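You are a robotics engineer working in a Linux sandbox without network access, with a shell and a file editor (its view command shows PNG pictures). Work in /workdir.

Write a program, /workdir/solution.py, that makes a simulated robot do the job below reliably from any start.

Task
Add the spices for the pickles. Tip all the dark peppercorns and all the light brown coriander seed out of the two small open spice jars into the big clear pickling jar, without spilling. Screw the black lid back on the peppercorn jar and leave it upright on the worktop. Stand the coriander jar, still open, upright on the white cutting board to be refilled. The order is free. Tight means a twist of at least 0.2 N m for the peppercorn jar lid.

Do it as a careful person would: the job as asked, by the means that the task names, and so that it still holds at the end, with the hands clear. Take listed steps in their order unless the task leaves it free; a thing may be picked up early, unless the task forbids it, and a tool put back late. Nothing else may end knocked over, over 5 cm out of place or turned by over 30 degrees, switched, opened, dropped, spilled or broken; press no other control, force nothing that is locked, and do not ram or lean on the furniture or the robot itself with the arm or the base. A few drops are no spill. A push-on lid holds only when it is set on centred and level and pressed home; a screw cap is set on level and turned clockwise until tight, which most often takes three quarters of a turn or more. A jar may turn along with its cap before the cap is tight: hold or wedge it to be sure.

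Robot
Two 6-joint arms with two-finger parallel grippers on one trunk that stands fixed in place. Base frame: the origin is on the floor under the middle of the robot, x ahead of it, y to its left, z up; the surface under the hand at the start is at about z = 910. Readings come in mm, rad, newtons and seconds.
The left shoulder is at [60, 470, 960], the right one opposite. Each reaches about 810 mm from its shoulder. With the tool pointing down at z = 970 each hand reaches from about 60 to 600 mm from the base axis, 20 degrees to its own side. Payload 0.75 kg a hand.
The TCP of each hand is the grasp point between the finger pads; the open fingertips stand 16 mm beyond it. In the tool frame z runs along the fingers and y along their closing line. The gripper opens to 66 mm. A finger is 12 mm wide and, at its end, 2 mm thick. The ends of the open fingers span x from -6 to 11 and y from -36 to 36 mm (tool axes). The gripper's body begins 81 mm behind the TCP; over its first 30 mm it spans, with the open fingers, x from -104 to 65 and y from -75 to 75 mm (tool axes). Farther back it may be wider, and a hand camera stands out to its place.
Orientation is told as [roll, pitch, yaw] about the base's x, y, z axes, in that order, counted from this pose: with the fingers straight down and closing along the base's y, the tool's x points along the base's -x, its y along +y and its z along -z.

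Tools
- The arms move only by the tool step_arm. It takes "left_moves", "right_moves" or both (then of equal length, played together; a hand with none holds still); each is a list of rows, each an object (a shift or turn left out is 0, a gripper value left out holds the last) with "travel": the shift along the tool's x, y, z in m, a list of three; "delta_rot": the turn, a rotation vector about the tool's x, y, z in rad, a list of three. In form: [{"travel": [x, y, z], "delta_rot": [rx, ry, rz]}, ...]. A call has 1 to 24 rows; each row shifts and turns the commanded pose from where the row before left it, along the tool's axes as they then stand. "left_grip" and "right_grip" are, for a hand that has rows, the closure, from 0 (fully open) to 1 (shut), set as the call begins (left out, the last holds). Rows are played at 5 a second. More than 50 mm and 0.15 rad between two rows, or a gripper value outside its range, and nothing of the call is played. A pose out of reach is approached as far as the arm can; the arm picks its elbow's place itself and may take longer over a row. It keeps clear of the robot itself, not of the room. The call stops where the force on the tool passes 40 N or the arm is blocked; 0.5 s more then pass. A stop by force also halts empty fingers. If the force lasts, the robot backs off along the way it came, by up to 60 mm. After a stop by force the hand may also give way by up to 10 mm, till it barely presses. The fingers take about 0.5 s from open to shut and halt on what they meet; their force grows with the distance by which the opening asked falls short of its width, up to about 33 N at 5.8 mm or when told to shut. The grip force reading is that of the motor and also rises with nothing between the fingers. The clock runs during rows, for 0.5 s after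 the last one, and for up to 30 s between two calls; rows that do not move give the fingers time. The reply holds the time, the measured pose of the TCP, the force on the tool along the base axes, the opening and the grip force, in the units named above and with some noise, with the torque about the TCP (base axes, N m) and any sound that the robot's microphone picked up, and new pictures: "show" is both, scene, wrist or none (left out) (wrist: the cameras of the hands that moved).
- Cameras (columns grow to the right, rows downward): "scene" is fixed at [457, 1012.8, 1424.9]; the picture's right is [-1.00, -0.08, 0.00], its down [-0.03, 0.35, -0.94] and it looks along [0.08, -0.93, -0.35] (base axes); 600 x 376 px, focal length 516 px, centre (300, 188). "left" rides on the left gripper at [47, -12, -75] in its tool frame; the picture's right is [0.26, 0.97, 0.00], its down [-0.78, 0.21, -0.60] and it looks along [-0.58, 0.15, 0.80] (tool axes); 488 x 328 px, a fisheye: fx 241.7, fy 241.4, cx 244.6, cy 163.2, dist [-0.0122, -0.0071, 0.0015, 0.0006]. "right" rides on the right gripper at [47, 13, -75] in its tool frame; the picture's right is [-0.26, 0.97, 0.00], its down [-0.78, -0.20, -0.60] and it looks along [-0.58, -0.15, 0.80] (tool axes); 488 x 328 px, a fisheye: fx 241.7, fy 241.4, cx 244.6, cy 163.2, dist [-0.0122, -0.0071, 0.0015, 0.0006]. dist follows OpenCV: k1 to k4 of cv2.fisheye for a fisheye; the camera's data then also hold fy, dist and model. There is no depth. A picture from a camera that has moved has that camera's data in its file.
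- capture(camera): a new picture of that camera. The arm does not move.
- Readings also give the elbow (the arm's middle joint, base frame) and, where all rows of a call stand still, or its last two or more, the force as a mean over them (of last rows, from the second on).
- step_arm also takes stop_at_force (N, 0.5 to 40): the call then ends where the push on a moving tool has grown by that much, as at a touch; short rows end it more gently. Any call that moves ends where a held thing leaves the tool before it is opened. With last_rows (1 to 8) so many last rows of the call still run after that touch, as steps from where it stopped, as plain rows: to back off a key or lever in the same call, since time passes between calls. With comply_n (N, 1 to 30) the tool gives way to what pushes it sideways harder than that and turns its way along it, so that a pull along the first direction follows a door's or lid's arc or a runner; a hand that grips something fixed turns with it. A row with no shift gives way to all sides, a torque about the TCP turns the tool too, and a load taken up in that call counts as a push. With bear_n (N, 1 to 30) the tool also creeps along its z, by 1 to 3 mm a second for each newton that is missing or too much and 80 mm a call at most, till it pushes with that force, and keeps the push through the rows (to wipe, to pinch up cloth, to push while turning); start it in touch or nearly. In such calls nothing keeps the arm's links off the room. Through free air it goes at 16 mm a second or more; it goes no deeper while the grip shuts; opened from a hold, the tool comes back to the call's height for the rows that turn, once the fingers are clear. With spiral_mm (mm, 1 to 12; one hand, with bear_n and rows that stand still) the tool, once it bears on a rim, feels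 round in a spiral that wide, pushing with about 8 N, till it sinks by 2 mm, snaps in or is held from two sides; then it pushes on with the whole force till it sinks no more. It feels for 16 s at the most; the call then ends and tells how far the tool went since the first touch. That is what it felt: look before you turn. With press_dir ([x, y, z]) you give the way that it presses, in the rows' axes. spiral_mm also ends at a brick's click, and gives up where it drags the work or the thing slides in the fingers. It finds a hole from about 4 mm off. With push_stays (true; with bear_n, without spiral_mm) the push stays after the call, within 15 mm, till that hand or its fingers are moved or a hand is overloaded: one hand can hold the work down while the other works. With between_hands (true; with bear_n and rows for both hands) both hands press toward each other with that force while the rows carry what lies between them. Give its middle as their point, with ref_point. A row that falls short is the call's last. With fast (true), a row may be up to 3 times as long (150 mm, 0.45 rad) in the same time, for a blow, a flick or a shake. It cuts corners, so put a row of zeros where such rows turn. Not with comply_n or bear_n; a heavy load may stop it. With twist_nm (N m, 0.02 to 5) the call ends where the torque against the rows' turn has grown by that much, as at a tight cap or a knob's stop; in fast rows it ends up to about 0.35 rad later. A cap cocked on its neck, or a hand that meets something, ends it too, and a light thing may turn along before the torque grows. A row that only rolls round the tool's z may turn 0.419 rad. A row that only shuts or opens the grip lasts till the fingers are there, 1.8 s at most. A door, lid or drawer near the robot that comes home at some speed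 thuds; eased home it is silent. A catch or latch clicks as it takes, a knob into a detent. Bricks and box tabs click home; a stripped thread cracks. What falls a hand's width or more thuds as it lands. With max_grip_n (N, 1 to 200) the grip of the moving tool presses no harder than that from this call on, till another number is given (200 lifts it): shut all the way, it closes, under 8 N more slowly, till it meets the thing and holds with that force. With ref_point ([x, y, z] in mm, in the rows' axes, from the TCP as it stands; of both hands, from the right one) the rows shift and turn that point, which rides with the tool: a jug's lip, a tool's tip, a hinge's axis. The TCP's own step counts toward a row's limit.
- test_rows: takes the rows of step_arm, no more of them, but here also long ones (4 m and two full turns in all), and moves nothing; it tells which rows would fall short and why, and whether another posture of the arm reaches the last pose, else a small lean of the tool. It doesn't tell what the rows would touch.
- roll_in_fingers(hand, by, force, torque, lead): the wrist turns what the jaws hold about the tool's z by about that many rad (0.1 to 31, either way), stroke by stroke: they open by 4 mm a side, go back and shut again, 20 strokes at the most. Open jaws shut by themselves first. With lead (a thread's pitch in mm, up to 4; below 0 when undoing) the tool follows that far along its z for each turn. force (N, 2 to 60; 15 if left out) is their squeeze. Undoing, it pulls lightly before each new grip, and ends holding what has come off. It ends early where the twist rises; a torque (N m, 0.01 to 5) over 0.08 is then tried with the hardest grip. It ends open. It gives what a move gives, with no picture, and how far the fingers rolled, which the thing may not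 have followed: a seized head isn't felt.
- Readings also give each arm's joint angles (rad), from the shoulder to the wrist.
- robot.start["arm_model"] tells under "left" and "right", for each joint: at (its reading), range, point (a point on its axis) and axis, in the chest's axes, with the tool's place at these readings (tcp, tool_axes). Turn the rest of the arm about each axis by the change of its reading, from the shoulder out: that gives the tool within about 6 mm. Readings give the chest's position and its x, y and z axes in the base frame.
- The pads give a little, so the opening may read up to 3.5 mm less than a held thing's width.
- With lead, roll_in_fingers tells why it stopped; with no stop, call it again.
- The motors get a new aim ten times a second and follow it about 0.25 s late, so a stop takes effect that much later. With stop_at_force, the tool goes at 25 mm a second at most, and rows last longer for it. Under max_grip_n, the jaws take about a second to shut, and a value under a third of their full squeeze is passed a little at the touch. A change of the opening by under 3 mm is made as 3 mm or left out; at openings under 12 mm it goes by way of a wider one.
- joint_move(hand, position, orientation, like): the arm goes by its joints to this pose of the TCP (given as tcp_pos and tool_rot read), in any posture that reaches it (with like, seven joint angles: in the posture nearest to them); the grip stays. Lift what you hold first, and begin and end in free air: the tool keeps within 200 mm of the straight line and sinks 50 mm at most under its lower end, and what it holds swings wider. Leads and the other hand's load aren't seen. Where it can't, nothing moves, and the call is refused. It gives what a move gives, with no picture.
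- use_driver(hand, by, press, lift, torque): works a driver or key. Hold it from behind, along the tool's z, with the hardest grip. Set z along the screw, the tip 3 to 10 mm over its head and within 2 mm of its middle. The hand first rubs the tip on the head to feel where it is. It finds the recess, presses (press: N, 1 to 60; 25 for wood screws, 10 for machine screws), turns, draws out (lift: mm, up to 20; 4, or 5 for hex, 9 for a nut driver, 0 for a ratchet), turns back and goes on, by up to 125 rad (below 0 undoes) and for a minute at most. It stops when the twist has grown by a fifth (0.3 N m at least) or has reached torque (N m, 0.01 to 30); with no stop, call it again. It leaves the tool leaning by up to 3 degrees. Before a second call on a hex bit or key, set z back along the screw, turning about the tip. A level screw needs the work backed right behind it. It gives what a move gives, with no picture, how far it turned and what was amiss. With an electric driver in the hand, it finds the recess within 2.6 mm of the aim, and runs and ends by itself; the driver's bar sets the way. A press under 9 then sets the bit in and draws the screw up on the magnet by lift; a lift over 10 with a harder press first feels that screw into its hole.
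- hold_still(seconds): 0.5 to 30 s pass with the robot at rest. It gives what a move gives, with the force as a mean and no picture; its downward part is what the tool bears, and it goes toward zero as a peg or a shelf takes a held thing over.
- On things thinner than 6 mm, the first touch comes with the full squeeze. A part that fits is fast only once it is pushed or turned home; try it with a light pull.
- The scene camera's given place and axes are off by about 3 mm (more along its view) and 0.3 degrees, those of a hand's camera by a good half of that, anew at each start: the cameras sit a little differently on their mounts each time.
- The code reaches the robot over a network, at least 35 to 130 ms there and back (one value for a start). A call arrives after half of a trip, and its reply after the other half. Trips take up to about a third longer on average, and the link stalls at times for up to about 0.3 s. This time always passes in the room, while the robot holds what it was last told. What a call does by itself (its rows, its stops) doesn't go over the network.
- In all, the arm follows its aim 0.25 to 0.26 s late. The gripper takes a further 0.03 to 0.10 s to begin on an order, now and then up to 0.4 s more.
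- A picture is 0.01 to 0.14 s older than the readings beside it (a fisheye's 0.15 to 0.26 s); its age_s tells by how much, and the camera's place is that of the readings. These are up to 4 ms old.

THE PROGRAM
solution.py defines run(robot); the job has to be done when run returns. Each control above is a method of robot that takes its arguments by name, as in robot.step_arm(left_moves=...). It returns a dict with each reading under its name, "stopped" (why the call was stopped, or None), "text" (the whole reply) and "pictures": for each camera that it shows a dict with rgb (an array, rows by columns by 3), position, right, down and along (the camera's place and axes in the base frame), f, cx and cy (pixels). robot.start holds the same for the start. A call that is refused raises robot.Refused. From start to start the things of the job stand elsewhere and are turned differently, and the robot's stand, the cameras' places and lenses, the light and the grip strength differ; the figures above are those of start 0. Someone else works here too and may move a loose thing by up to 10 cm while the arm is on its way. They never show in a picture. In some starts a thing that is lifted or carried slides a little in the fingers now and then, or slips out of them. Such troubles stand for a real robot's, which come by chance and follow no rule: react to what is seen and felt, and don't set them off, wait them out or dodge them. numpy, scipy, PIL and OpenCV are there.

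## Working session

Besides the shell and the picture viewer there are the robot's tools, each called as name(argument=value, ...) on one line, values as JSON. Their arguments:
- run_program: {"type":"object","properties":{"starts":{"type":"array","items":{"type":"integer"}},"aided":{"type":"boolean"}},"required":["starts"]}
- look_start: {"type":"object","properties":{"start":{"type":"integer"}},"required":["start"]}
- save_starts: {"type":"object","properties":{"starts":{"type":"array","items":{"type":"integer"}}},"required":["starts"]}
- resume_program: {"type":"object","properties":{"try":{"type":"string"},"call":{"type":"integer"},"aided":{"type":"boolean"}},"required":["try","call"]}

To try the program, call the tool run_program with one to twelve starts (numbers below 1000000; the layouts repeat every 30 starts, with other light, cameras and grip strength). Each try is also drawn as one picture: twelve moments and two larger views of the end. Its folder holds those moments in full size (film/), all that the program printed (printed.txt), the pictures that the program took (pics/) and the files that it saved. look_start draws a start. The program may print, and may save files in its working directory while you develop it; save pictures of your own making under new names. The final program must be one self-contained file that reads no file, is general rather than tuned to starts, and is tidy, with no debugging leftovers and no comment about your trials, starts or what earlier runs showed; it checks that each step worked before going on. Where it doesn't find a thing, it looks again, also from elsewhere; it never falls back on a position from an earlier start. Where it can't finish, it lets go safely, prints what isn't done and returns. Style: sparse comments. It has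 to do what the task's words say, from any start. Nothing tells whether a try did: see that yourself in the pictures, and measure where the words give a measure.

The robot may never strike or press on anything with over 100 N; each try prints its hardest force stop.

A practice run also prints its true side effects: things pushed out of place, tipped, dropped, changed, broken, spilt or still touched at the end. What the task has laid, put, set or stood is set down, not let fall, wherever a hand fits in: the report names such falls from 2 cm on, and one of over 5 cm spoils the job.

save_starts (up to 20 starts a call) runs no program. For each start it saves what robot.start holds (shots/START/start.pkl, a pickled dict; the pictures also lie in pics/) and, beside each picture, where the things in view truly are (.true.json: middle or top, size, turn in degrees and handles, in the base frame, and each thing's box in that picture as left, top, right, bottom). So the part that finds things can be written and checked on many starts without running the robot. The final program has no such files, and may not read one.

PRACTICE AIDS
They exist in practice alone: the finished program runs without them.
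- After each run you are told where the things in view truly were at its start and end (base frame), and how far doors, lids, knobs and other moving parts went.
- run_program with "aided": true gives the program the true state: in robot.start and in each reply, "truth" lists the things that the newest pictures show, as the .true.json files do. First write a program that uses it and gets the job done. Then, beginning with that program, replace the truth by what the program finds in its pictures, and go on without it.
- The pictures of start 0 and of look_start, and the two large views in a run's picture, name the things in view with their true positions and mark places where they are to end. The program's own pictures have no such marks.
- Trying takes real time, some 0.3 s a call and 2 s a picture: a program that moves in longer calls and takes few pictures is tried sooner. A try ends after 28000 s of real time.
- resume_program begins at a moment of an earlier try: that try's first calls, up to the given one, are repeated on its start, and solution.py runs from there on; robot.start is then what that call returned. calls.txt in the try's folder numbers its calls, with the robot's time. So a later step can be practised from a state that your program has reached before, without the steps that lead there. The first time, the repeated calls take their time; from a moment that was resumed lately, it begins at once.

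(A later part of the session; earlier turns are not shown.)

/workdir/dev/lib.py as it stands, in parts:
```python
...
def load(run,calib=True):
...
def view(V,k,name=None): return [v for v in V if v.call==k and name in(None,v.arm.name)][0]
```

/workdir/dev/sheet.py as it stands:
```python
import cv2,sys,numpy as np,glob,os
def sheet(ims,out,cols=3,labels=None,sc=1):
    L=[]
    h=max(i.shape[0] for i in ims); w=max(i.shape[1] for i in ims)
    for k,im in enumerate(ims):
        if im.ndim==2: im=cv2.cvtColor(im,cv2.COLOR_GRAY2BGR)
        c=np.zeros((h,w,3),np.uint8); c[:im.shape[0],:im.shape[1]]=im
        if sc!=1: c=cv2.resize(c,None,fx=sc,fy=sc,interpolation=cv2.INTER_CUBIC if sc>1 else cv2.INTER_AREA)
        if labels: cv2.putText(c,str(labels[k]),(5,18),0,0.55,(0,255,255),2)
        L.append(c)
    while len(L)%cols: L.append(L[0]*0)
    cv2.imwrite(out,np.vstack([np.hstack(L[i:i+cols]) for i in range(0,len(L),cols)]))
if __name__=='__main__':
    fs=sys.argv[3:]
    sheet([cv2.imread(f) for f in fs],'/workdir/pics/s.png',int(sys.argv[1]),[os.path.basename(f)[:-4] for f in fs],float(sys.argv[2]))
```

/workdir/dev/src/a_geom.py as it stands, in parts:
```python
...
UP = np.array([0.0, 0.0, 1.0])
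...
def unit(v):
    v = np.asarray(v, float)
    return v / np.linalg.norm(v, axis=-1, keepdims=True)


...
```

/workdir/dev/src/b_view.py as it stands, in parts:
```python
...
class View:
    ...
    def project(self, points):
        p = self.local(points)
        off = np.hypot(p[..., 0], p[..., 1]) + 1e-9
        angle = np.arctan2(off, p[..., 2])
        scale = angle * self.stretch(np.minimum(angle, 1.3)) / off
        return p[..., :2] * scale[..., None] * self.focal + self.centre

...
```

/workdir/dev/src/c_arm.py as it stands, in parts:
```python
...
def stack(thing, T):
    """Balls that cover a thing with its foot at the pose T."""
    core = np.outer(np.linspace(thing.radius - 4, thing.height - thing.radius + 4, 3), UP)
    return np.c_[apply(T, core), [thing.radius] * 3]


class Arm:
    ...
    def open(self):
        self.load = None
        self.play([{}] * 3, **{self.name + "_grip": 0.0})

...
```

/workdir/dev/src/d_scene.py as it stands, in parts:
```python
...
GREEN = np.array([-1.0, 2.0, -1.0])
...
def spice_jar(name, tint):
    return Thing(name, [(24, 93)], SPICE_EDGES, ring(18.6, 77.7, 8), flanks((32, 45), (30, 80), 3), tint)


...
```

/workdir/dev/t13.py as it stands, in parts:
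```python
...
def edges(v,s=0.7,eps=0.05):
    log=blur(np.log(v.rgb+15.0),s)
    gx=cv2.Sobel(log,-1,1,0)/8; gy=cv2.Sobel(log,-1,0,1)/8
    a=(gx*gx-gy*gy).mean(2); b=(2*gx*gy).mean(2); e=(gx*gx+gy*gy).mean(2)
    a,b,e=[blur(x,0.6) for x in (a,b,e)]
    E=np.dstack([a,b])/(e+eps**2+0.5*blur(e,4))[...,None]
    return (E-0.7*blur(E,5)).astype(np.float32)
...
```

```bash
cd /workdir/dev/src; cat d_scene.py e_plan.py
```

```text
# ---------------------------------------------------------------- the things

def ring(radius, height, count, span=180):
    """Points and tangents of a level circle, `span` degrees to each side of the viewer (at +x)."""
    a = ((np.arange(count) + 0.5) * 2 / count - 1) * span * DEG
    return np.c_[radius * np.cos(a), radius * np.sin(a), np.full(count, height), -np.sin(a), np.cos(a), 0 * a]


def flanks(low, high, count):
    """Points and tangents of both sides of a silhouette, from one (radius, height) to another."""
    side = np.c_[np.linspace((0, *low), (0, *high), count),
                 np.tile(unit(np.subtract((0, *high), (0, *low))), (count, 1))]
    return np.vstack([side, side * [1, -1, 1, 1, -1, 1]])


def lattice(*spans):
    """All whole-numbered points within these spans of zero."""
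    return np.array(list(itertools.product(*(range(-n, n + 1) for n in spans))), float)


class Thing:
    """A round thing: its bulk as (radius, height) drums, its edges, and where its tint shows."""

    def __init__(self, name, bulk, edges, tinted, plain, tint):
        self.name, self.bulk, self.tint = name, bulk, np.array(tint)
        self.radius, self.height = bulk[0][0], bulk[-1][1]
        self.edges, self.tinted, self.plain = np.vstack(edges), tinted[:, :3], plain[:, :3]
        self.foot, self.full = None, False

    def score(self, views, feet, axes=UP, tint=1.0):
        """How well the views agree with the thing standing at each of these feet."""
        feet, axes = np.broadcast_arrays(np.atleast_2d(feet), axes)
        total, weight = np.zeros((2, len(feet)))
        for view in views:
            middles = feet + axes * self.edges[:, 2].mean()
            eye = view.T[:3, 3] - middles
            far = np.linalg.norm(eye, axis=1)
            use = view.sample(view.gray, middles[:, None])[1][:, 0] & (far < 650)
            if not use.any():
                continue
            side = unit(np.cross(axes[use], eye[use]))
            frames = np.stack([np.cross(side, axes[use]), side, axes[use]], axis=1)
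            foot = feet[use, None]
            points = foot + self.edges[:, :3] @ frames
            dx, dy = unit(view.project(points + self.edges[:, 3:] @ frames) - view.project(points)).transpose(2, 0, 1)
            edge, seen = view.sample(view.edges, points)
            agree = np.mean(seen * (edge[..., 0] * (dx * dx - dy * dy) + edge[..., 1] * 2 * dx * dy), axis=1)
            if tint:
                (on, free_on), (off, free_off) = (view.sample(view.colour, foot + marks @ frames)
                                                  for marks in (self.tinted, self.plain))
                contrast = (on.mean(axis=1) - off.mean(axis=1)) @ self.tint
                agree += tint * np.minimum(contrast, 0.15) * (free_on.all(axis=1) & free_off.all(axis=1))
            near = np.minimum(1, (330 / far[use]) ** 2)
            total[use] += near * agree
            weight[use] += near * seen.mean(axis=1)
        return total / (weight + 0.15 * len(views))


GREEN = np.array([-1.0, 2.0, -1.0])
SPICE_EDGES = [ring(18.6, 77.7, 20), ring(24, 43.5, 10), flanks((24, 47), (24, 61), 3),
               flanks((23, 66), (19.5, 73), 2), flanks((21.5, 8), (21.5, 20), 2)]
LID_EDGES = [ring(20, 14, 20), ring(20, 0, 8, 90)]


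def spice_jar(name, tint):
    return Thing(name, [(24, 93)], SPICE_EDGES, ring(18.6, 77.7, 8), flanks((32, 45), (30, 80), 3), tint)


def small_lid(name, tint):
    return Thing(name, [(20, 15)], LID_EDGES, ring(12, 15, 6), ring(30, 7, 8), tint)


def pickling_jar():
    return Thing("pickling jar", [(80, 150), (58, 190)], [ring(53, 191, 48)],
                 ring(53, 191, 16), ring(66, 191, 16), (-0.2, 0, 0.1))


BOARD_HEIGHT = 10.0
CLUTTER_HEIGHT = 75.0


def depth(mask):
    """How far each cell of the worktop grid lies inside the mask."""
    return ndimage.distance_transform_edt(mask) * WORKTOP.cell


def opened(mask, radius):
    return depth(depth(mask) <= radius) <= radius


def closed(mask, radius):
    return ~opened(~mask, radius)


def largest(mask):
    parts = ndimage.label(mask)[0]
    return mask & (parts == np.argmax(np.bincount(parts.ravel(), mask.ravel())))


def read_map(field, points):
    return ndimage.map_coordinates(field, np.moveaxis(WORKTOP.index(points), -1, 0), order=1, mode="nearest")


class Room:
    """Distance maps of the worktop, the white board and the clutter, from the colours seen on them."""

    def __init__(self, views, specks):
        cells = np.round(WORKTOP.index(specks)).astype(int)
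        stone = np.zeros(WORKTOP.shape, bool)
        stone[tuple(cells[((cells >= 0) & (cells < WORKTOP.shape)).all(axis=1)].T)] = True
        layers = []
        for view in views:
            colour, seen = WORKTOP.flatten(view, view.colour, BOARD_HEIGHT)
            if (seen & stone).sum() > 30:
                colour -= np.median(colour[seen & grown(stone, 5)], axis=0)
                layers.append(np.ma.array(colour, mask=np.dstack([~seen] * 3)))
        colour = blur(np.ma.median(np.ma.stack(layers), axis=0).filled(0), 1.5)
        bluish, bright = colour[..., 2] - colour[..., 0] > 0.2, colour.mean(axis=2)
        green = colour @ GREEN > 0.24
        white = bluish & (bright > 0.15) & (bright > ndimage.maximum_filter(bright, 7) - 0.06)

        slab = largest(opened(closed(bluish & (bright > 0.15) | green, 24), 100))
        room = depth(white) * slab
        if room.max() < 50:
            raise Trouble("no free part of a white board is seen")
        board = depth(~largest(room > 40)) <= 50
        clutter = opened(closed(bluish | green, 10) & ~board, 26) | green & slab

        top = np.zeros(WORKTOP.shape, np.uint8)
        solid = opened(closed(stone | slab, 40), 30).astype(np.uint8)
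        cv2.fillConvexPoly(top, cv2.convexHull(cv2.findNonZero(solid)), 1)
        self.to_edge = depth(np.pad(top, 1))[1:-1, 1:-1]
        self.to_clutter = depth(~clutter)
        self.to_board = depth(~board)
        self.on_board = depth(board)

    def support(self, points):
        """The points, set on the worktop or on the board."""
        return np.c_[points[:, :2], TOP + BOARD_HEIGHT * (read_map(self.to_board, points) == 0)]


# ---------------------------------------------------------------- planning

APPROACH = 70.0  # the straight way in to a grip
LIFT = 40.0
ENOUGH = 9.0     # margins are mm of clearance or hundredths of a rad of joint travel, whichever is less
GOOD = 18.0
AMPLE = 30.0


def grip(dip, height, beyond=0.0):
    """A standing thing's pose in the tool, with the point at `height` on its axis `beyond` the TCP."""
    return inv(backed(pose(tool_frame(0, dip * DEG), height * UP), beyond))


POURING_GRIPS = [grip(20, 52), grip(27, 52), grip(34, 52)]
MOVING_GRIPS = POURING_GRIPS + [grip(45, 55), grip(56, 56)]
HOLDING_GRIP = grip(5, 63, 5)
TURNING_GRIP = grip(90, 8, 11.5)
LID_GRIPS = [TURNING_GRIP, grip(104, 8.5, 11.5), grip(118, 9, 11.5), grip(70, 9, 11.5)]
SEATED = 85.5    # height of the lid's lower edge on the neck before it is turned
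LOOK_ROLL, FULL_ROLL = 62, 170


def tipped(held, mouth, azimuth, roll):
    """The tool's pose with its jar rolled by so many degrees and the lip just short of the mouth's middle."""
    R = tool_frame(azimuth, np.interp(abs(roll), [0, 120, FULL_ROLL], [10, 10, 3]) * DEG, roll * DEG)
    axis = R @ held[:3, 2]
    lip = R @ apply(held, 93 * UP) - 15 * (UP - axis * axis[2])
    short = np.interp(abs(roll), [0, LOOK_ROLL], [50, 0]) * heading(azimuth) + 18 * axis
    height = np.interp(abs(roll), [0, LOOK_ROLL, 100, 130, FULL_ROLL], [275, 275, 262, 260, 291])
    return pose(R, at(mouth - short - lip, height))


def choose(spots, *ratings):
    """The first spot that all ratings give a good margin, else the best one; and that margin."""
    best = None, 0.0
    for foot in spots:
        margin = AMPLE
        for rating in ratings:
            if margin > best[1]:
                margin = min(margin, rating(foot))
        if margin > best[1]:
            best = foot, margin
        if margin > GOOD:
            break
    return best


class Planner:
    def __init__(self, arms, things):
        self.arms, self.things = arms, things
        self.room = None

    def other(self, arm):
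        return self.arms[1 - self.arms.index(arm)]

    def gaps(self, balls, ignore=(), floor=False, beside=None):
        """For each row of balls, its least distance from the room, the things and the balls `beside`."""
        centres = balls[..., :3]
        solids = [(read_map(self.room.to_clutter, centres), TOP + CLUTTER_HEIGHT)]
        if floor:
            solids += [(0, TOP), (read_map(self.room.to_board, centres), TOP + BOARD_HEIGHT)]
        for thing in self.things:
            if thing.foot is not None and thing not in ignore and all(arm.load is not thing for arm in self.arms):
                away = np.linalg.norm(centres[..., :2] - thing.foot[:2], axis=-1)
                solids += [(away - radius, thing.foot[2] + height) for radius, height in thing.bulk]
        gaps = [np.hypot(np.maximum(out, 0), np.maximum(centres[..., 2] - top, 0)) for out, top in solids]
        if beside is not None:
            gaps.append((np.linalg.norm(centres[..., None, :] - beside[:, :3], axis=-1) - beside[:, 3]).min(axis=-1))
        return (np.min(gaps, axis=0) - balls[..., 3]).min(axis=-1)

    def margin(self, arm, poses, ignore=(), beside=None, width=OPEN):
        path = [arm.solve(T) for T in poses]
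        slack = arm.slack(path)
        if slack < 0:
            return slack - AMPLE
        balls = np.array([arm.balls(angles, width) for angles in path])
        return min(slack, AMPLE, self.gaps(balls, ignore, beside=beside).min())

    def stance(self, arm, foot, held, ignore, beside=None):
        """The best margin for this grip of a thing at this foot, and the tool's pose for it."""
        options = []
        for turn in np.arange(-180, 180, 10) * DEG:
            T = pose(about_z(arm.bearing(foot) + turn), foot) @ inv(held)
            margin = self.margin(arm, [backed(T, APPROACH), T, shifted(T, LIFT * UP)], ignore, beside)
            options.append((margin - abs(turn), margin, T))
        return max(options, key=lambda option: option[0])[1:]

    def best_grip(self, arm, foot, grips, ignore, beside=None):
        """Margin, grip and tool pose; a later grip has to be clearly better than an earlier one."""
        best = None
        for held in grips:
            margin, T = self.stance(arm, foot, held, ignore, beside)
            if best is None or margin > best[0] + 3:
                best = margin, held, T
            if best[0] > GOOD:
                break
        return best

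    def pouring(self, arm, held, jar):
        """The best margin for pouring into the jar, the tool's azimuth and the way to roll."""
        options = []
        for turn, way in itertools.product(np.arange(-1.2, 1.21, 0.1), (-1, 1)):
            azimuth = arm.bearing(jar.foot) + turn
            poses = [tipped(held, jar.foot, azimuth, way * roll) for roll in np.linspace(0, FULL_ROLL + 10, 9)]
            margin = arm.slack([arm.solve(T) for T in poses])
            options.append((min(margin, AMPLE) - 3 * abs(turn), margin, azimuth, way))
        return max(options)[1:]

    def stroke(self, arm, foot, ignore, holder):
        """The longest clockwise run of headings through which the hand can turn a lid on a jar at this foot."""
        runs = [[]]
        for roll in np.arange(160, -161, -10) * DEG:
            turn = arm.bearing(foot) + roll
            T = pose(about_z(turn), foot + (SEATED - 3) * UP) @ inv(TURNING_GRIP)
            if self.margin(arm, [shifted(T, 30 * UP), T], ignore, holder, 48) > ENOUGH:
                runs[-1].append(turn)
            else:
                runs.append([])
        return max(runs, key=len)

    def capping(self, turner, foot, ignore):
        """The margin for one hand to hold a jar at this foot while the other turns its lid."""
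        holder = self.other(turner)
        margin, T = self.stance(holder, foot, HOLDING_GRIP, ignore)
        if margin < ENOUGH:
            return margin
        return min(margin, 1.5 * (len(self.stroke(turner, foot, ignore, holder.balls(holder.solve(T), 46))) - 1))

    def spots(self, thing, near, ignore=()):
        """Free places on the worktop, the nearest to `near` first."""
        feet = WORKTOP.points()[::8, ::8].reshape(-1, 3)
        free = (read_map(self.room.to_edge, feet) > 45) & (read_map(self.room.to_board, feet) > 50)
        free &= self.gaps(np.c_[feet, np.full(len(feet), thing.radius)][:, None], [thing, *ignore]) > 35
        return sorted(feet[free], key=lambda foot: np.linalg.norm(foot - near))[:500]

    def board_spots(self):
        feet = WORKTOP.points(BOARD_HEIGHT)[::4, ::4].reshape(-1, 3)
        inside = read_map(self.room.on_board, feet)
        return feet[np.argsort(-inside)[:np.sum(inside > 50)]]

    def viewpoints(self, arm, thing):
        """Tool poses that show the thing above the fingertips with nothing in between, the best first."""
        point = thing.foot + thing.edges[:, 2].mean() * UP
        beside = self.other(arm).bulk()
        options = []
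        for turn, dip, far in itertools.product((0, -0.5, 0.5, -1, 1), (92, 78, 105, 65), (270, 330, 400)):
            R = tool_frame(arm.bearing(point) + turn, dip * DEG)
            eye = point - far * R @ [-0.7, 0, 0.714]
            T = pose(R, eye - R @ arm.mount[:3, 3])
            sight = np.c_[np.linspace(eye, point, 8)[:-1], np.linspace(5, thing.radius, 7)][None]
            margin = min(self.margin(arm, [T], beside=beside), GOOD + self.gaps(sight, [thing], beside=beside)[0])
            if margin > GOOD:
                options.append((margin - 6 * abs(turn) - 0.2 * abs(dip - 92) - 0.08 * far, T))
        return [T for _, T in sorted(options, key=lambda option: -option[0])]

    def exits(self, arm, angles):
        """Straight ways up from these angles."""
        T = arm.tool(angles)
        ways = [[angles]]
        for rise, inward in itertools.product((60, 130, 210), (0, 0.7)):
            end = shifted(T, rise * (UP - inward * heading(angles[0])))
            ways.append([angles] + [arm.solve(P) for P in line(T, end, 30)])
        return [way for way in ways if len(way) == 1 or arm.slack(way[1:]) > 2]

    def route(self, arm, goal):
        """The shortest of some ways to these angles that keeps clear of everything and spills nothing."""
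        paths = []
        for out, back in itertools.product(self.exits(arm, arm.goal), self.exits(arm, goal)):
            for vias in ([], [(out[-1] + back[-1]) / 2 - [0, 0.3, 0, 0, 0, 0]], [arm.chain.home]):
                stops = [out[-1], *vias, back[-1]]
                paths.append(np.vstack([out, *map(sweep, stops, stops[1:]), *back[-2::-1]]))
        beside = self.other(arm).bulk()
        best = -ENOUGH, None
        for path in sorted(paths, key=len):
            if arm.slack(path) < -10:
                continue
            tools = [arm.tool(angles) for angles in path]
            if arm.load and arm.load.full and min((T @ arm.held)[2, 2] for T in tools) < math.cos(35 * DEG):
                continue
            balls = np.array([arm.bulk(angles) for angles in path])
            gaps = self.gaps(balls, floor=True, beside=beside)
            gone = np.r_[0, np.cumsum(np.linalg.norm(np.diff(balls[..., :3], axis=0), axis=-1).max(axis=1))]
            need = np.minimum(AMPLE, np.minimum(gaps[0] + 0.12 * gone, gaps[-1] + 0.12 * (gone[-1] - gone)))
            spare = (gaps - need).min()
            if spare > best[0]:
                best = spare, path[1:]
            if spare > -3:
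                break
        if best[1] is None:
            raise Trouble(f"the {arm.name} arm has no clear way")
        return best[1]
```

```bash
cd /workdir/dev/src; cat f_job.py; cat ../trace.py ../devwrap.py ../build.sh ../lib.py
```

```text
# ---------------------------------------------------------------- the job

SURVEY = [  # x, y to the arm's side, z, azimuth inward, dip, roll
    (380, 340, 1210, -30, 80, 120), (260, 550, 1320, 0, 60, 100), (440, 250, 1260, 10, 50, 120),
    (360, 110, 1280, 40, 50, 120), (330, 250, 1320, -10, 50, 110), (220, 60, 1250, 60, 60, -110),
    (400, 210, 1250, 100, 50, -120), (350, 240, 1310, 80, 50, -120)]
FOUND = 0.12   # least score over a whole survey
SEEN = 0.2     # least score in one close view
TIGHT = 0.3    # N m


class Job:
    def __init__(self, robot):
        self.robot = robot
        self.arms = [Arm(robot, name) for name in ("left", "right")]
        self.big = pickling_jar()
        self.lid = small_lid("black lid", (-0.1, -0.4, 0.35))
        self.coriander = spice_jar("coriander jar", GREEN)
        self.pepper = spice_jar("peppercorn jar", (-0.1, -0.2, 0.05))
        self.things = [self.big, self.lid, self.coriander, self.pepper, small_lid("green lid", 0.6 * GREEN)]
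        self.coriander.full = self.pepper.full = True
        self.plan = Planner(self.arms, self.things)
        self.specks = None

    # ---- seeing

    def survey(self):
        """Look the worktop over, calibrate the arms the first time, and find everything."""
        views = []
        for arm in self.arms:
            views.append(arm.look())
            for x, y, z, azimuth, dip, roll in SURVEY:
                R = tool_frame(-arm.side * azimuth * DEG, dip * DEG, arm.side * roll * DEG)
                arm.play(arm.rows(sweep(arm.goal, arm.solve(pose(R, [x, arm.side * y, z])))))
                views.append(arm.look())
            arm.play(arm.rows(sweep(arm.goal, arm.chain.home)))
        if self.specks is None:
            self.specks = calibrate(self.arms, views)
        self.plan.room = Room(views, self.specks)
        for thing in self.things:
            thing.foot = None
        for thing in self.things:
            foot, score = self.search(thing, views, Grid((200, -680), (760, 560), 4.0))
            if score > FOUND:
                thing.foot = foot

    def search(self, thing, views, grid):
        """The free place on the grid that fits the thing best, and its score."""
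        room = self.plan.room
        feet = room.support(grid.points().reshape(-1, 3))
        free = read_map(room.to_edge, feet) > 0
        for other in self.things:
            if other is not thing and other.foot is not None and all(arm.load is not other for arm in self.arms):
                free &= np.linalg.norm((feet - other.foot)[:, :2], axis=1) > 0.75 * (thing.radius + other.radius)
        feet = feet[free] if free.any() else feet
        scores = np.concatenate([thing.score(views, part) for part in np.array_split(feet, 1 + len(feet) // 8000)])
        foot = start = feet[np.argmax(scores)]
        for feet in (1.5 * lattice(2, 2, 1), 0.4 * lattice(3, 3, 2)):
            scores = thing.score(views, foot + feet)
            foot = foot + feet[np.argmax(scores)]
        return np.r_[foot[:2], start[2]], scores.max()

    def sight(self, thing, views, reaches=(12, 130)):
        """Whether the views show the thing near its last place; if so, that place is updated."""
        for reach in reaches:
            foot, score = self.search(thing, views, Grid(thing.foot[:2] - reach, thing.foot[:2] + reach, 2.0))
            if score > SEEN:
                thing.foot = foot
                return True
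        return False

    def inspect(self, arm, thing):
        """Look at the thing from above, from further sides if need be."""
        if thing.foot is None:
            raise Trouble(f"the {thing.name} was not found")
        tried = []
        for T in self.plan.viewpoints(arm, thing):
            if len(tried) < 4 and all(np.linalg.norm(T[:3, 3] - place) > 90 for place in tried):
                tried.append(T[:3, 3])
                self.travel(arm, T)
                if self.sight(thing, [arm.look()]):
                    return
        raise Trouble(f"the {thing.name} is not seen standing where it was")

    def refit(self, arm, view):
        """See how the load lies in the fingers now."""
        thing, T = arm.load, arm.tool(view.angles)
        for step, turn, spans in ((2.0, 4 * DEG, (7, 7, 4)), (0.5, 1.5 * DEG, (3, 3, 2))):
            changes = lattice(*spans) * [step, step, turn]
            fits = np.array([pose(about_y(a), [x, 0, z]) @ arm.held for x, z, a in changes])
            scores = thing.score([view], (T @ fits)[:, :3, 3], (T @ fits)[:, :3, 2], tint=0)
            best = np.argmax(scores - 0.001 * np.linalg.norm(changes * [1, 1, 1 / DEG], axis=1))
            if scores[best] < 0.1:
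                return
            arm.held = fits[best]

    # ---- moving things

    def travel(self, arm, T):
        arm.play(arm.rows(self.plan.route(arm, arm.solve(T))))

    def park(self, arm):
        if np.abs(arm.goal - arm.chain.home).max() > 0.05:
            self.travel(arm, arm.tool(arm.chain.home))

    def take(self, arm, thing, grips):
        """Grip the thing where it stands, looking again at each stage of the way there."""
        other = self.plan.other(arm)
        if not other.load:
            self.park(other)
        self.inspect(arm, thing)
        for _ in range(5):
            margin, held, T = self.plan.best_grip(arm, thing.foot, grips, [thing], other.bulk())
            if margin < ENOUGH / 2:
                raise Trouble(f"the {arm.name} hand has no room at the {thing.name}")
            planned = thing.foot
            self.travel(arm, backed(T, APPROACH))
            arm.settle(2.5)
            if not self.sight(thing, [arm.look()]):
                self.inspect(arm, thing)
                continue
            if np.linalg.norm(thing.foot - planned) > 8:
                continue
            T = shifted(T, thing.foot - planned)
            planned = thing.foot
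            arm.move(backed(T, APPROACH - 15))
            arm.move(T, 10)
            arm.settle()
            if self.sight(thing, [arm.look()], [8]) and np.linalg.norm(thing.foot - planned) < 5:
                arm.shut()
                if arm.grips(thing):
                    arm.load, arm.held = thing, held
                    self.refit(arm, arm.look())
                    return
                arm.open()
            arm.move(backed(T, APPROACH), 12)
        raise Trouble(f"the {thing.name} could not be gripped")

    def pick(self, arm, thing, grips):
        self.take(arm, thing, grips)
        arm.move(shifted(arm.tool(arm.goal), LIFT * UP), 12)

    def let_go(self, arm):
        arm.open()
        arm.move(backed(arm.tool(arm.goal), APPROACH), 12)

    def put(self, arm, foot):
        """Set the load down upright at this foot and see that it stands there."""
        thing = arm.load
        margin, T = self.plan.stance(arm, foot, arm.held, [thing])
        if margin < 0:
            raise Trouble(f"the {thing.name} cannot be set down there")
        place = T @ arm.held
        self.travel(arm, shifted(T, LIFT * UP))
        self.refit(arm, arm.look())
        T = place @ inv(arm.held)
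        arm.move(shifted(T, 10 * UP), 12)
        arm.settle()
        arm.move(shifted(T, -2 * UP), 4)
        thing.foot = foot
        self.let_go(arm)
        if not self.sight(thing, [arm.look()], [15]):
            self.inspect(arm, thing)

    def carrier(self, thing):
        return next((arm for arm in self.arms if arm.load is thing), None)

    def put_where(self, arm, spots, *ratings):
        foot, margin = choose(spots, lambda foot: self.plan.stance(arm, foot, arm.held, [arm.load])[0], *ratings)
        if margin < ENOUGH / 2:
            raise Trouble(f"there is no good place for the {arm.load.name}")
        self.put(arm, foot)

    def bring(self, thing, grips, rating, near, first):
        """Unless the thing's place has a fair rating, move it to such a place, close to `near`."""
        arm = self.carrier(thing)
        if not arm:
            if rating(thing.foot) >= ENOUGH:
                return
            arm = max((first, self.plan.other(first)),
                      key=lambda arm: min(ENOUGH, self.plan.best_grip(arm, thing.foot, grips, [thing])[0]))
            self.pick(arm, thing, grips)
        self.put_where(arm, self.plan.spots(thing, near), rating)

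    def fetch(self, arm, jar):
        """Get the jar into this hand; the other hand passes it over the worktop if it is out of reach."""
        if arm.load is not jar:
            self.bring(jar, MOVING_GRIPS, lambda foot: self.plan.best_grip(arm, foot, POURING_GRIPS, [jar])[0],
                       at((300, 0), 0), self.plan.other(arm))
            self.pick(arm, jar, POURING_GRIPS)

    # ---- the steps

    def empty(self, jar):
        if self.big.foot is None or jar.foot is None:
            raise Trouble(f"the {jar.name} or the pickling jar was not found")
        arm = max(self.arms, key=lambda arm: 100 * min(ENOUGH, self.plan.pouring(arm, POURING_GRIPS[1], self.big)[0])
                  - 0.1 * arm.distance(jar.foot))
        self.fetch(arm, jar)
        self.pour(arm)

    def pour(self, arm):
        def roll(first, last, step):
            angles = np.linspace(first, last, 1 + math.ceil(abs(last - first) / step))[1:]
            arm.follow([tipped(arm.held, self.big.foot, azimuth, way * angle) for angle in angles])

        for _ in range(4):
            margin, azimuth, way = self.plan.pouring(arm, arm.held, self.big)
            if margin < 0:
                raise Trouble(f"the {arm.name} hand cannot reach the pickling jar")
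            planned = self.big.foot
            self.travel(arm, tipped(arm.held, planned, azimuth, 0))
            roll(0, LOOK_ROLL, 7)
            arm.settle(3)
            view = arm.look()
            self.refit(arm, view)
            seen = self.sight(self.big, [view])
            if seen and np.linalg.norm(self.big.foot - planned) < 10:
                break
            moved, self.big.foot = self.big.foot, planned
            roll(LOOK_ROLL, 0, 7)
            self.big.foot = moved
            if not seen:
                self.inspect(self.plan.other(arm), self.big)
                self.park(self.plan.other(arm))
        else:
            raise Trouble("the pickling jar's mouth is not seen under the lip")
        roll(LOOK_ROLL, 72, 4)
        arm.settle(3)
        roll(72, FULL_ROLL, 2.5)
        for _ in range(2):
            roll(FULL_ROLL, FULL_ROLL - 16, 8)
            roll(FULL_ROLL - 16, FULL_ROLL, 8)
        arm.play([{}] * 4)
        self.refit(arm, arm.look())
        if (arm.tool() @ arm.held)[2, 2] > math.cos(135 * DEG):
            roll(FULL_ROLL, 0, 7)
            raise Trouble(f"the {arm.load.name} was not turned over far enough")
        arm.load.full = False
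        roll(FULL_ROLL, 0, 8)

    def stand_on_board(self):
        jar, spots = self.coriander, self.plan.board_spots()
        arm = min(self.arms, key=lambda arm: arm.distance(spots[0]))
        self.fetch(arm, jar)
        self.put_where(arm, spots)
        if read_map(self.plan.room.on_board, jar.foot[None])[0] < 35:
            raise Trouble("the coriander jar does not stand well within the board")

    def arrange(self, turner, holder):
        """Stand the peppercorn jar where both hands can work on it, and the lid where it can be gripped level."""
        jar, lid, plan = self.pepper, self.lid, self.plan
        both = [jar, lid]

        def capping(foot):
            return plan.capping(turner, foot, both)

        def leaves_lid(foot):
            return plan.best_grip(turner, lid.foot, LID_GRIPS, both, stack(jar, pose(np.eye(3), foot)))[0]

        front = at((280, 100 * turner.side), 0)
        site, margin = choose(plan.spots(jar, front), capping, leaves_lid)
        if margin < 1.5 * ENOUGH:
            site, margin = choose(plan.spots(jar, front, [lid]), capping)
            if margin < ENOUGH:
                raise Trouble("there is no place where both hands can work on the peppercorn jar")
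            self.bring(jar, MOVING_GRIPS, leaves_lid, site + [0, 150 * turner.side, 0], turner)
        elif self.carrier(jar):
            self.bring(jar, MOVING_GRIPS, lambda foot: min(capping(foot), leaves_lid(foot)), site, turner)
        if capping(jar.foot) >= ENOUGH:
            site = jar.foot
        hold = holder.solve(plan.stance(holder, site, HOLDING_GRIP, both)[1])
        beside = np.vstack([holder.balls(hold), stack(jar, pose(np.eye(3), site))])
        self.bring(lid, LID_GRIPS, lambda foot: plan.stance(turner, foot, TURNING_GRIP, [lid], beside)[0],
                   lid.foot, turner)
        self.bring(jar, MOVING_GRIPS, lambda foot: plan.capping(turner, foot, [jar]), site, turner)

    def cap(self):
        jar, lid, plan = self.pepper, self.lid, self.plan
        turner = min(self.arms, key=lambda arm: arm.distance(lid.foot))
        holder = plan.other(turner)
        self.arrange(turner, holder)
        self.take(holder, jar, [HOLDING_GRIP])
        self.pick(turner, lid, [TURNING_GRIP])
        headings = plan.stroke(turner, jar.foot, [jar], holder.balls(holder.goal, holder.width))
        if len(headings) < 6:
            raise Trouble("the hand has no room to turn the lid")
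        self.seat(turner, holder, headings[0])
        self.screw(turner, holder, headings)
        self.let_go(turner)
        self.park(turner)
        holder.look()
        self.let_go(holder)
        holder.look()

    def seat(self, turner, holder, azimuth):
        """Set the lid level on the neck: by sight, and by feel if it comes to rest on the rim."""
        jar = self.pepper

        def over(height, aside=0.0):
            return pose(about_z(azimuth), jar.foot + height * UP + aside * heading(azimuth)) @ inv(turner.held)

        def height():
            return (turner.tool() @ turner.held)[2, 3] - jar.foot[2]

        for _ in range(3):
            self.travel(turner, over(150, -12))
            turner.settle()
            view = turner.look()
            self.refit(turner, view)
            self.sight(jar, [view], [6])
            turner.move(over(101), 8)
            turner.settle(0.8)
            turner.look()
            holder.look()
            turner.move(over(SEATED), 2)
            if height() > SEATED + 4:
                turner.feel([{}] * 4, bear_n=8, spiral_mm=6)
                turner.forget_aim()
            holder.look()
            if height() < SEATED + 3.5:
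                return
            turner.move(shifted(turner.tool(), 40 * UP), 8)
        raise Trouble("the lid does not go onto the neck")

    def screw(self, turner, holder, headings):
        """Turn the lid stroke by stroke until two strokes running end at the tight twist."""
        jar, lid = self.pepper, self.lid
        headings = headings[:20]
        centre = (turner.tool() @ turner.held)[:3, 3]

        def on_lid(azimuth, height):
            return pose(about_z(azimuth), at(centre, height)) @ inv(TURNING_GRIP)

        tight = 0
        for stroke in range(12):
            first = headings[0]
            if stroke:
                turner.open()
                turner.move(shifted(turner.tool(turner.goal), 22 * UP), 8)
                now = math.atan2(*(turner.tool(turner.goal) @ TURNING_GRIP)[1::-1, 0])
                back = (first - now) % (2 * math.pi)
                turner.follow([on_lid(first - back * k, SEATED + 19) for k in np.linspace(1, 0, 2 + int(back / 0.14))])
                turner.move(on_lid(first, SEATED - 2), 6)
                turner.settle(1.2)
                turner.shut()
                if not turner.grips(lid):
                    raise Trouble("the fingers have missed the lid")
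                turner.load, turner.held = lid, TURNING_GRIP
            step = 0.05 if tight else 0.12
            turns = np.arange(first, headings[-1], -step)[:24]
            stopped = turner.feel(turner.rows([turner.solve(on_lid(a, SEATED - 4)) for a in turns]), twist_nm=TIGHT)
            twist = abs(turner.reply[turner.name + "_ft_torque"][2])
            holder.look()
            tight = tight + 1 if stopped or twist > TIGHT + 0.1 else 0
            if tight == 2:
                return
        raise Trouble("the lid does not become tight")

    def do(self):
        self.survey()
        self.empty(self.coriander)
        self.stand_on_board()
        self.empty(self.pepper)
        self.cap()
        for arm in self.arms:
            self.park(arm)


def run(robot):
    Job(robot).do()


TRUE={'black lid':'peppercorn jar lid','green lid':'coriander jar lid'}
_J=[None]
def _truth(name):
    for n,k,r in _J[0].robot.log[::-1]:
        for t in r.get('truth',[]) or []:
            if t['name']==TRUE.get(name,name): return t
def _at(): r=_J[0].robot; return '%d %.0fs'%(len(r.log)-1,r.log[-1][2]['t'])
def _nm(a): return a.name if hasattr(a,'name') else (np.round(a[:3,3]) if getattr(a,'shape',0)==(4,4) else a if isinstance(a,(np.ndarray,float,int)) and np.size(a)<4 else '')
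def _wrap(cls,name,post=None,pre=False):
    f=getattr(cls,name)
    def g(s,*a,**k):
        if cls is Job: _J[0]=s
        if pre: dbg(_at(),'>',name,*[_nm(x) for x in a])
        b=getattr(a[0],'held',None) if a else None
        r=f(s,*a,**k)
        if post: post(s,a,k,r,b)
        return r
    setattr(cls,name,g)
def _search(s,a,k,r,b):
    t=_truth(a[0].name); dbg(_at(),'   search',a[0].name,len(a[1]),a[2].shape[0],'%.2f'%r[1],r[0],'err',r[0][:2]-t['centre'][:2] if t else None,'tilt %s'%t['tilt'] if t and t['tilt'] else '')
def _refit(s,a,k,r,b):
    arm=a[0]; T=arm.tool(a[1].angles)@arm.held; t=_truth(arm.load.name); d=difference(arm.held,b)
    dbg(_at(),'   refit',arm.load.name,'%.2f'%arm.load.score([a[1]],T[:3,3],T[:3,2],tint=0)[0],'foot',d[:3],'%.1f'%(d[4]/DEG),'err',apply(T,arm.load.height/2*UP)-t['centre'],'tilt %.0f/%s'%(math.acos(min(1,T[2,2]))/DEG,t['tilt']),'w',arm.width)
def _feel(s,a,k,r,b):
    if r or 'twist_nm' in k or 'bear_n' in k or s.reply.get('sound'): dbg(_at(),'   FEEL',s.name,k,s.reply['stopped'],s.reply.get('sound'),'F',s.reply[s.name+'_wrist_force'],'Mz',s.reply['left_ft_torque'][2],s.reply['right_ft_torque'][2],'tcp',s.tool()[:3,3],'roll %.0f'%(s.angles[5]/DEG))
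def _settle(s,a,k,r,b):
    d=difference(s.tool(),s.tool(s.goal))
    if np.linalg.norm(d[:3])>1.5*(a[0] if a else 1.5): dbg(_at(),'   unsettled',d[:3])
for n in('inspect','take','put','pour','seat','screw','park','cap','empty','survey','stand_on_board'): _wrap(Job,n,pre=True)
_wrap(Job,'search',_search); _wrap(Job,'refit',_refit); _wrap(Arm,'feel',_feel); _wrap(Arm,'settle',_settle)


import pickle, traceback
class Recorder:
    def __init__(s, robot):
        s.r = robot; s.Refused = robot.Refused; s.old = []
        if 'REPLAY' in globals() and REPLAY:
            s.old = pickle.load(open(f'/workdir/runs/{REPLAY[0]}/log.pkl', 'rb'))[:REPLAY[1] + 1]
        s.start = s.old[0][2] if s.old else robot.start
        s.log = [('start', {}, dict(s.start))]
    def __getattr__(s, n):
        f = getattr(s.r, n)
        def g(**k):
            if len(s.log) < len(s.old):
                assert s.old[len(s.log)][0] == n and list(s.old[len(s.log)][1]) == list(k), (len(s.log), n, list(k))
                r = s.old[len(s.log)][2]
            else: r = f(**k)
            s.log.append((n, k, dict(r))); return r
        return g
_F = None
def dbg(*a):
    global _F
    if _F is None: _F = open('dbg.txt', 'w')
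    with np.printoptions(precision=1, suppress=True, linewidth=200):
        print(*a, file=_F, flush=True)
_run = run
def run(robot):
    global _F
    _F = None
    r = Recorder(robot)
    try: _run(r)
    except Exception: traceback.print_exc(); dbg(traceback.format_exc())
    finally: pickle.dump(r.log, open('log.pkl', 'wb'))
#!/bin/bash
cd /workdir/dev
cat src/[a-y]_*.py $1 devwrap.py > ../solution.py && python3 -m py_compile ../solution.py
import glob,pickle,time,json,os,sys
for _f in sorted(glob.glob('/workdir/dev/src/[a-y]_*.py')): exec(compile(open(_f).read(),_f,'exec'))
from sheet import sheet
np.set_printoptions(linewidth=200,suppress=True,precision=2)
class Fake:
    def __init__(s,st): s.start=st
def load(run,calib=True):
    L=pickle.load(open(f'/workdir/runs/{run}/log.pkl','rb')); st=L[0][2]
    arms=[Arm(Fake(st),h) for h in('left','right')]
    V=[]
    for k,(n,kw,r) in enumerate(L):
        for a in arms:
            if a.name in r.get('pictures',{}):
                a.note(r); v=View(r['pictures'][a.name],a,a.angles); v.call=k; v.truth=r.get('truth'); v.width=a.width; V.append(v)
    if not run.startswith(('00','010','011','012','013','014','015')): V=V[2:]
    cache=f'/workdir/runs/{run}/cal.pkl'
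    if os.path.exists(cache):
        c=pickle.load(open(cache,'rb'))
        for a,(e,w) in zip(arms,c[0]): a.error,a.window=e,w
        for v,T in zip(V,c[1]): v.T=T
        if len(c)>2: L[0][1]['specks']=c[2]
    else:
        L[0][1]['specks']=sp=calibrate(arms,V[:18]); pickle.dump(([(a.error,a.window) for a in arms],[v.T for v in V[:18]],sp),open(cache,'wb'))
    for v in V[18:]: v.T=v.arm.camera(v.angles)
    return L,arms,V
def circ(c,r,n=60):
    t=np.linspace(0,2*np.pi,n); return np.asarray(c)+r*np.c_[np.cos(t),np.sin(t),0*t]
def crop(v,curves,size=400,gamma=0.6,pad=1.3):
    px=[v.project(c) for c in curves]; A=np.vstack(px); c=(A.max(0)+A.min(0))/2; s=size/(pad*(A.max(0)-A.min(0)).max())
    M=np.array([[s,0,size/2-s*c[0]],[0,s,size/2-s*c[1]]]); im=cv2.warpAffine(v.rgb,M,(size,size),flags=cv2.INTER_CUBIC)
    im=(255*(im/255.)**gamma).astype(np.uint8)[...,::-1].copy()
    for p in px:
        for q in (p*s+M[:,2]): cv2.circle(im,(int(round(q[0])),int(round(q[1]))),1,(0,255,0),-1)
    return im
def truth_of(L,k=None):
    d={}
    for n,kw,r in (L if k is None else L[:k+1]):
        for t in r.get('truth',[]) or []:
            if 'centre' in t: d[t['name']]=t
    return d
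STARTS=[3,6,7,9,11,14,17,19,22,23,25,28]

def overlay(v,th,foot,axis=UP,gamma=0.7):
    im=(255*(v.rgb/255.)**gamma).astype(np.uint8)[...,::-1].copy()
    side=unit(np.cross(axis,v.T[:3,3]-foot)); F=np.stack([np.cross(side,axis),side,axis])
    for q in v.project(foot+th.edges[:,:3]@F): cv2.circle(im,(int(round(q[0])),int(round(q[1]))),1,(255,255,0),-1)
    return im
def view(V,k,name=None): return [v for v in V if v.call==k and name in(None,v.arm.name)][0]
```

```bash
cd /workdir/dev; cat t24.py; cat ../runs/017_start3/dbg.txt | head -40; cat sheet.py; cat replay.py
```

```text
exec(open('lib.py').read())
th=spice_jar('c',GREEN); ims=[]
for run,ks,f in (('017_start3',(42,48,64),[465.6,-210.5,910]),('017_start8',(42,47,50),[374,-96.8,910])):
    L,arms,V=load(run)
    for k in ks: ims.append(overlay(view(V,k),th,np.array(f)))
sheet(ims,'/workdir/pics/s.png',3,None,1.3)
0 0s > survey
40 88s    search pickling jar 18 140 0.22 [474.1  13.1 910. ] err [ 2.1 -0.9] 
40 88s    search black lid 18 140 0.43 [381.9 120.4 910. ] err [1.9 0.4] 
40 88s    search coriander jar 18 140 0.21 [ 465.5 -210.9  910. ] err [ 0.5 -0.9] 
40 88s    search peppercorn jar 18 140 0.22 [412.  226.9 910. ] err [ 2.  -0.1] 
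40 88s    search green lid 18 140 0.37 [354.9 -80.  910. ] err [-0.1  0. ] 
40 88s > empty coriander jar
40 88s > take right coriander jar 
40 88s > park left
40 88s > inspect right coriander jar
42 114s    search coriander jar 1 12 0.33 [ 465.4 -208.5  910. ] err [0.4 1.5] 
45 121s    search coriander jar 1 12 0.33 [ 459.4 -217.4  910. ] err [-5.6 -7.4] 
48 124s    search coriander jar 1 12 0.35 [ 453.7 -217.8  910. ] err [-11.3  -7.8] 
52 128s    search coriander jar 1 8 0.15 [ 463.9 -212.1  910. ] err [-1.1 -2.1] 
55 131s    search coriander jar 1 12 0.36 [ 452.5 -218.2  910. ] err [-12.5  -8.2] 
58 135s    search coriander jar 1 8 0.20 [ 459.6 -214.5  910. ] err [-5.4 -4.5] 
61 138s    search coriander jar 1 12 0.34 [ 455.7 -221.   910. ] err [ -9.3 -11. ] 
64 142s    search coriander jar 1 8 0.17 [ 464.3 -212.4  910. ] err [-0.7 -2.4] 
67 145s    search coriander jar 1 12 0.31 [ 455.5 -216.3  910. ] err [-9.5 -6.3] 
71 149s    search coriander jar 1 8 0.16 [ 464.1 -211.9  910. ] err [-0.9 -1.9] 
Traceback (most recent call last):
  File "solution.py", line 1300, in run
    try: _run(r)
         ~~~~^^^
  File "solution.py", line 1237, in run
    Job(robot).do()
    ~~~~~~~~~~~~~^^
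  File "solution.py", line 1228, in do
    self.empty(self.coriander)
    ~~~~~~~~~~^^^^^^^^^^^^^^^^
  File "solution.py", line 1254, in g
    r=f(s,*a,**k)
  File "solution.py", line 1065, in empty
    self.fetch(arm, jar)
    ~~~~~~~~~~^^^^^^^^^^
  File "solution.py", line 1056, in fetch
    self.pick(arm, jar, POURING_GRIPS)
    ~~~~~~~~~^^^^^^^^^^^^^^^^^^^^^^^^^
  File "solution.py", line 1006, in pick
    self.take(arm, thing, grips)
import cv2,sys,numpy as np,glob,os
def sheet(ims,out,cols=3,labels=None,sc=1):
    L=[]
    h=max(i.shape[0] for i in ims); w=max(i.shape[1] for i in ims)
    for k,im in enumerate(ims):
        if im.ndim==2: im=cv2.cvtColor(im,cv2.COLOR_GRAY2BGR)
        c=np.zeros((h,w,3),np.uint8); c[:im.shape[0],:im.shape[1]]=im
        if sc!=1: c=cv2.resize(c,None,fx=sc,fy=sc,interpolation=cv2.INTER_CUBIC if sc>1 else cv2.INTER_AREA)
        if labels: cv2.putText(c,str(labels[k]),(5,18),0,0.55,(0,255,255),2)
        L.append(c)
    while len(L)%cols: L.append(L[0]*0)
    cv2.imwrite(out,np.vstack([np.hstack(L[i:i+cols]) for i in range(0,len(L),cols)]))
if __name__=='__main__':
    fs=sys.argv[3:]
    sheet([cv2.imread(f) for f in fs],'/workdir/pics/s.png',int(sys.argv[1]),[os.path.basename(f)[:-4] for f in fs],float(sys.argv[2]))
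# replays a log through ../solution.py until it diverges or ends
import sys,pickle,os,time
os.makedirs('/tmp/rp',exist_ok=True); os.chdir('/tmp/rp'); exec(open('/workdir/solution.py').read())
class R:
    Refused=KeyError
    def __getattr__(s,n): raise SystemExit('end of log') if n=='x' else AttributeError(n)
    def step_arm(s,**k): raise SystemExit('end of log')
REPLAY=(sys.argv[1],9999); t0=time.time()
try: run(R())
finally: print('cpu',time.time()-t0)
```

```bash
cd /workdir/dev; cat > t25.py <<'E'
exec(open('lib.py').read())
th=spice_jar('c',GREEN); ims=[]
L,arms,V=load('017_start3')
for k in (48,64):
    v=view(V,k)
    im=(255*(v.rgb/255.)**0.7).astype(np.uint8)[...,::-1].copy()
    im=cv2.resize(im,None,fx=3,fy=3,interpolation=cv2.INTER_CUBIC)
    foot=np.array([465.6,-210.5,910]);axis=UP
    side=unit(np.cross(axis,v.T[:3,3]-foot)); F=np.stack([np.cross(side,axis),side,axis])
    for q in v.project(foot+th.edges[:,:3]@F): cv2.circle(im,(int(round(q[0]*3+1)),int(round(q[1]*3+1))),2,(255,255,0),-1)
    ims.append(im[::-1,::-1][:, 330:1130]); print(v.T[:3,3]-foot)
sheet(ims,'/workdir/pics/s.png',2,None,1)
E
python3 t25.py
```

```text
[-126.48 -101.17   58.72]
[-80.56 -60.4   32.86]
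```

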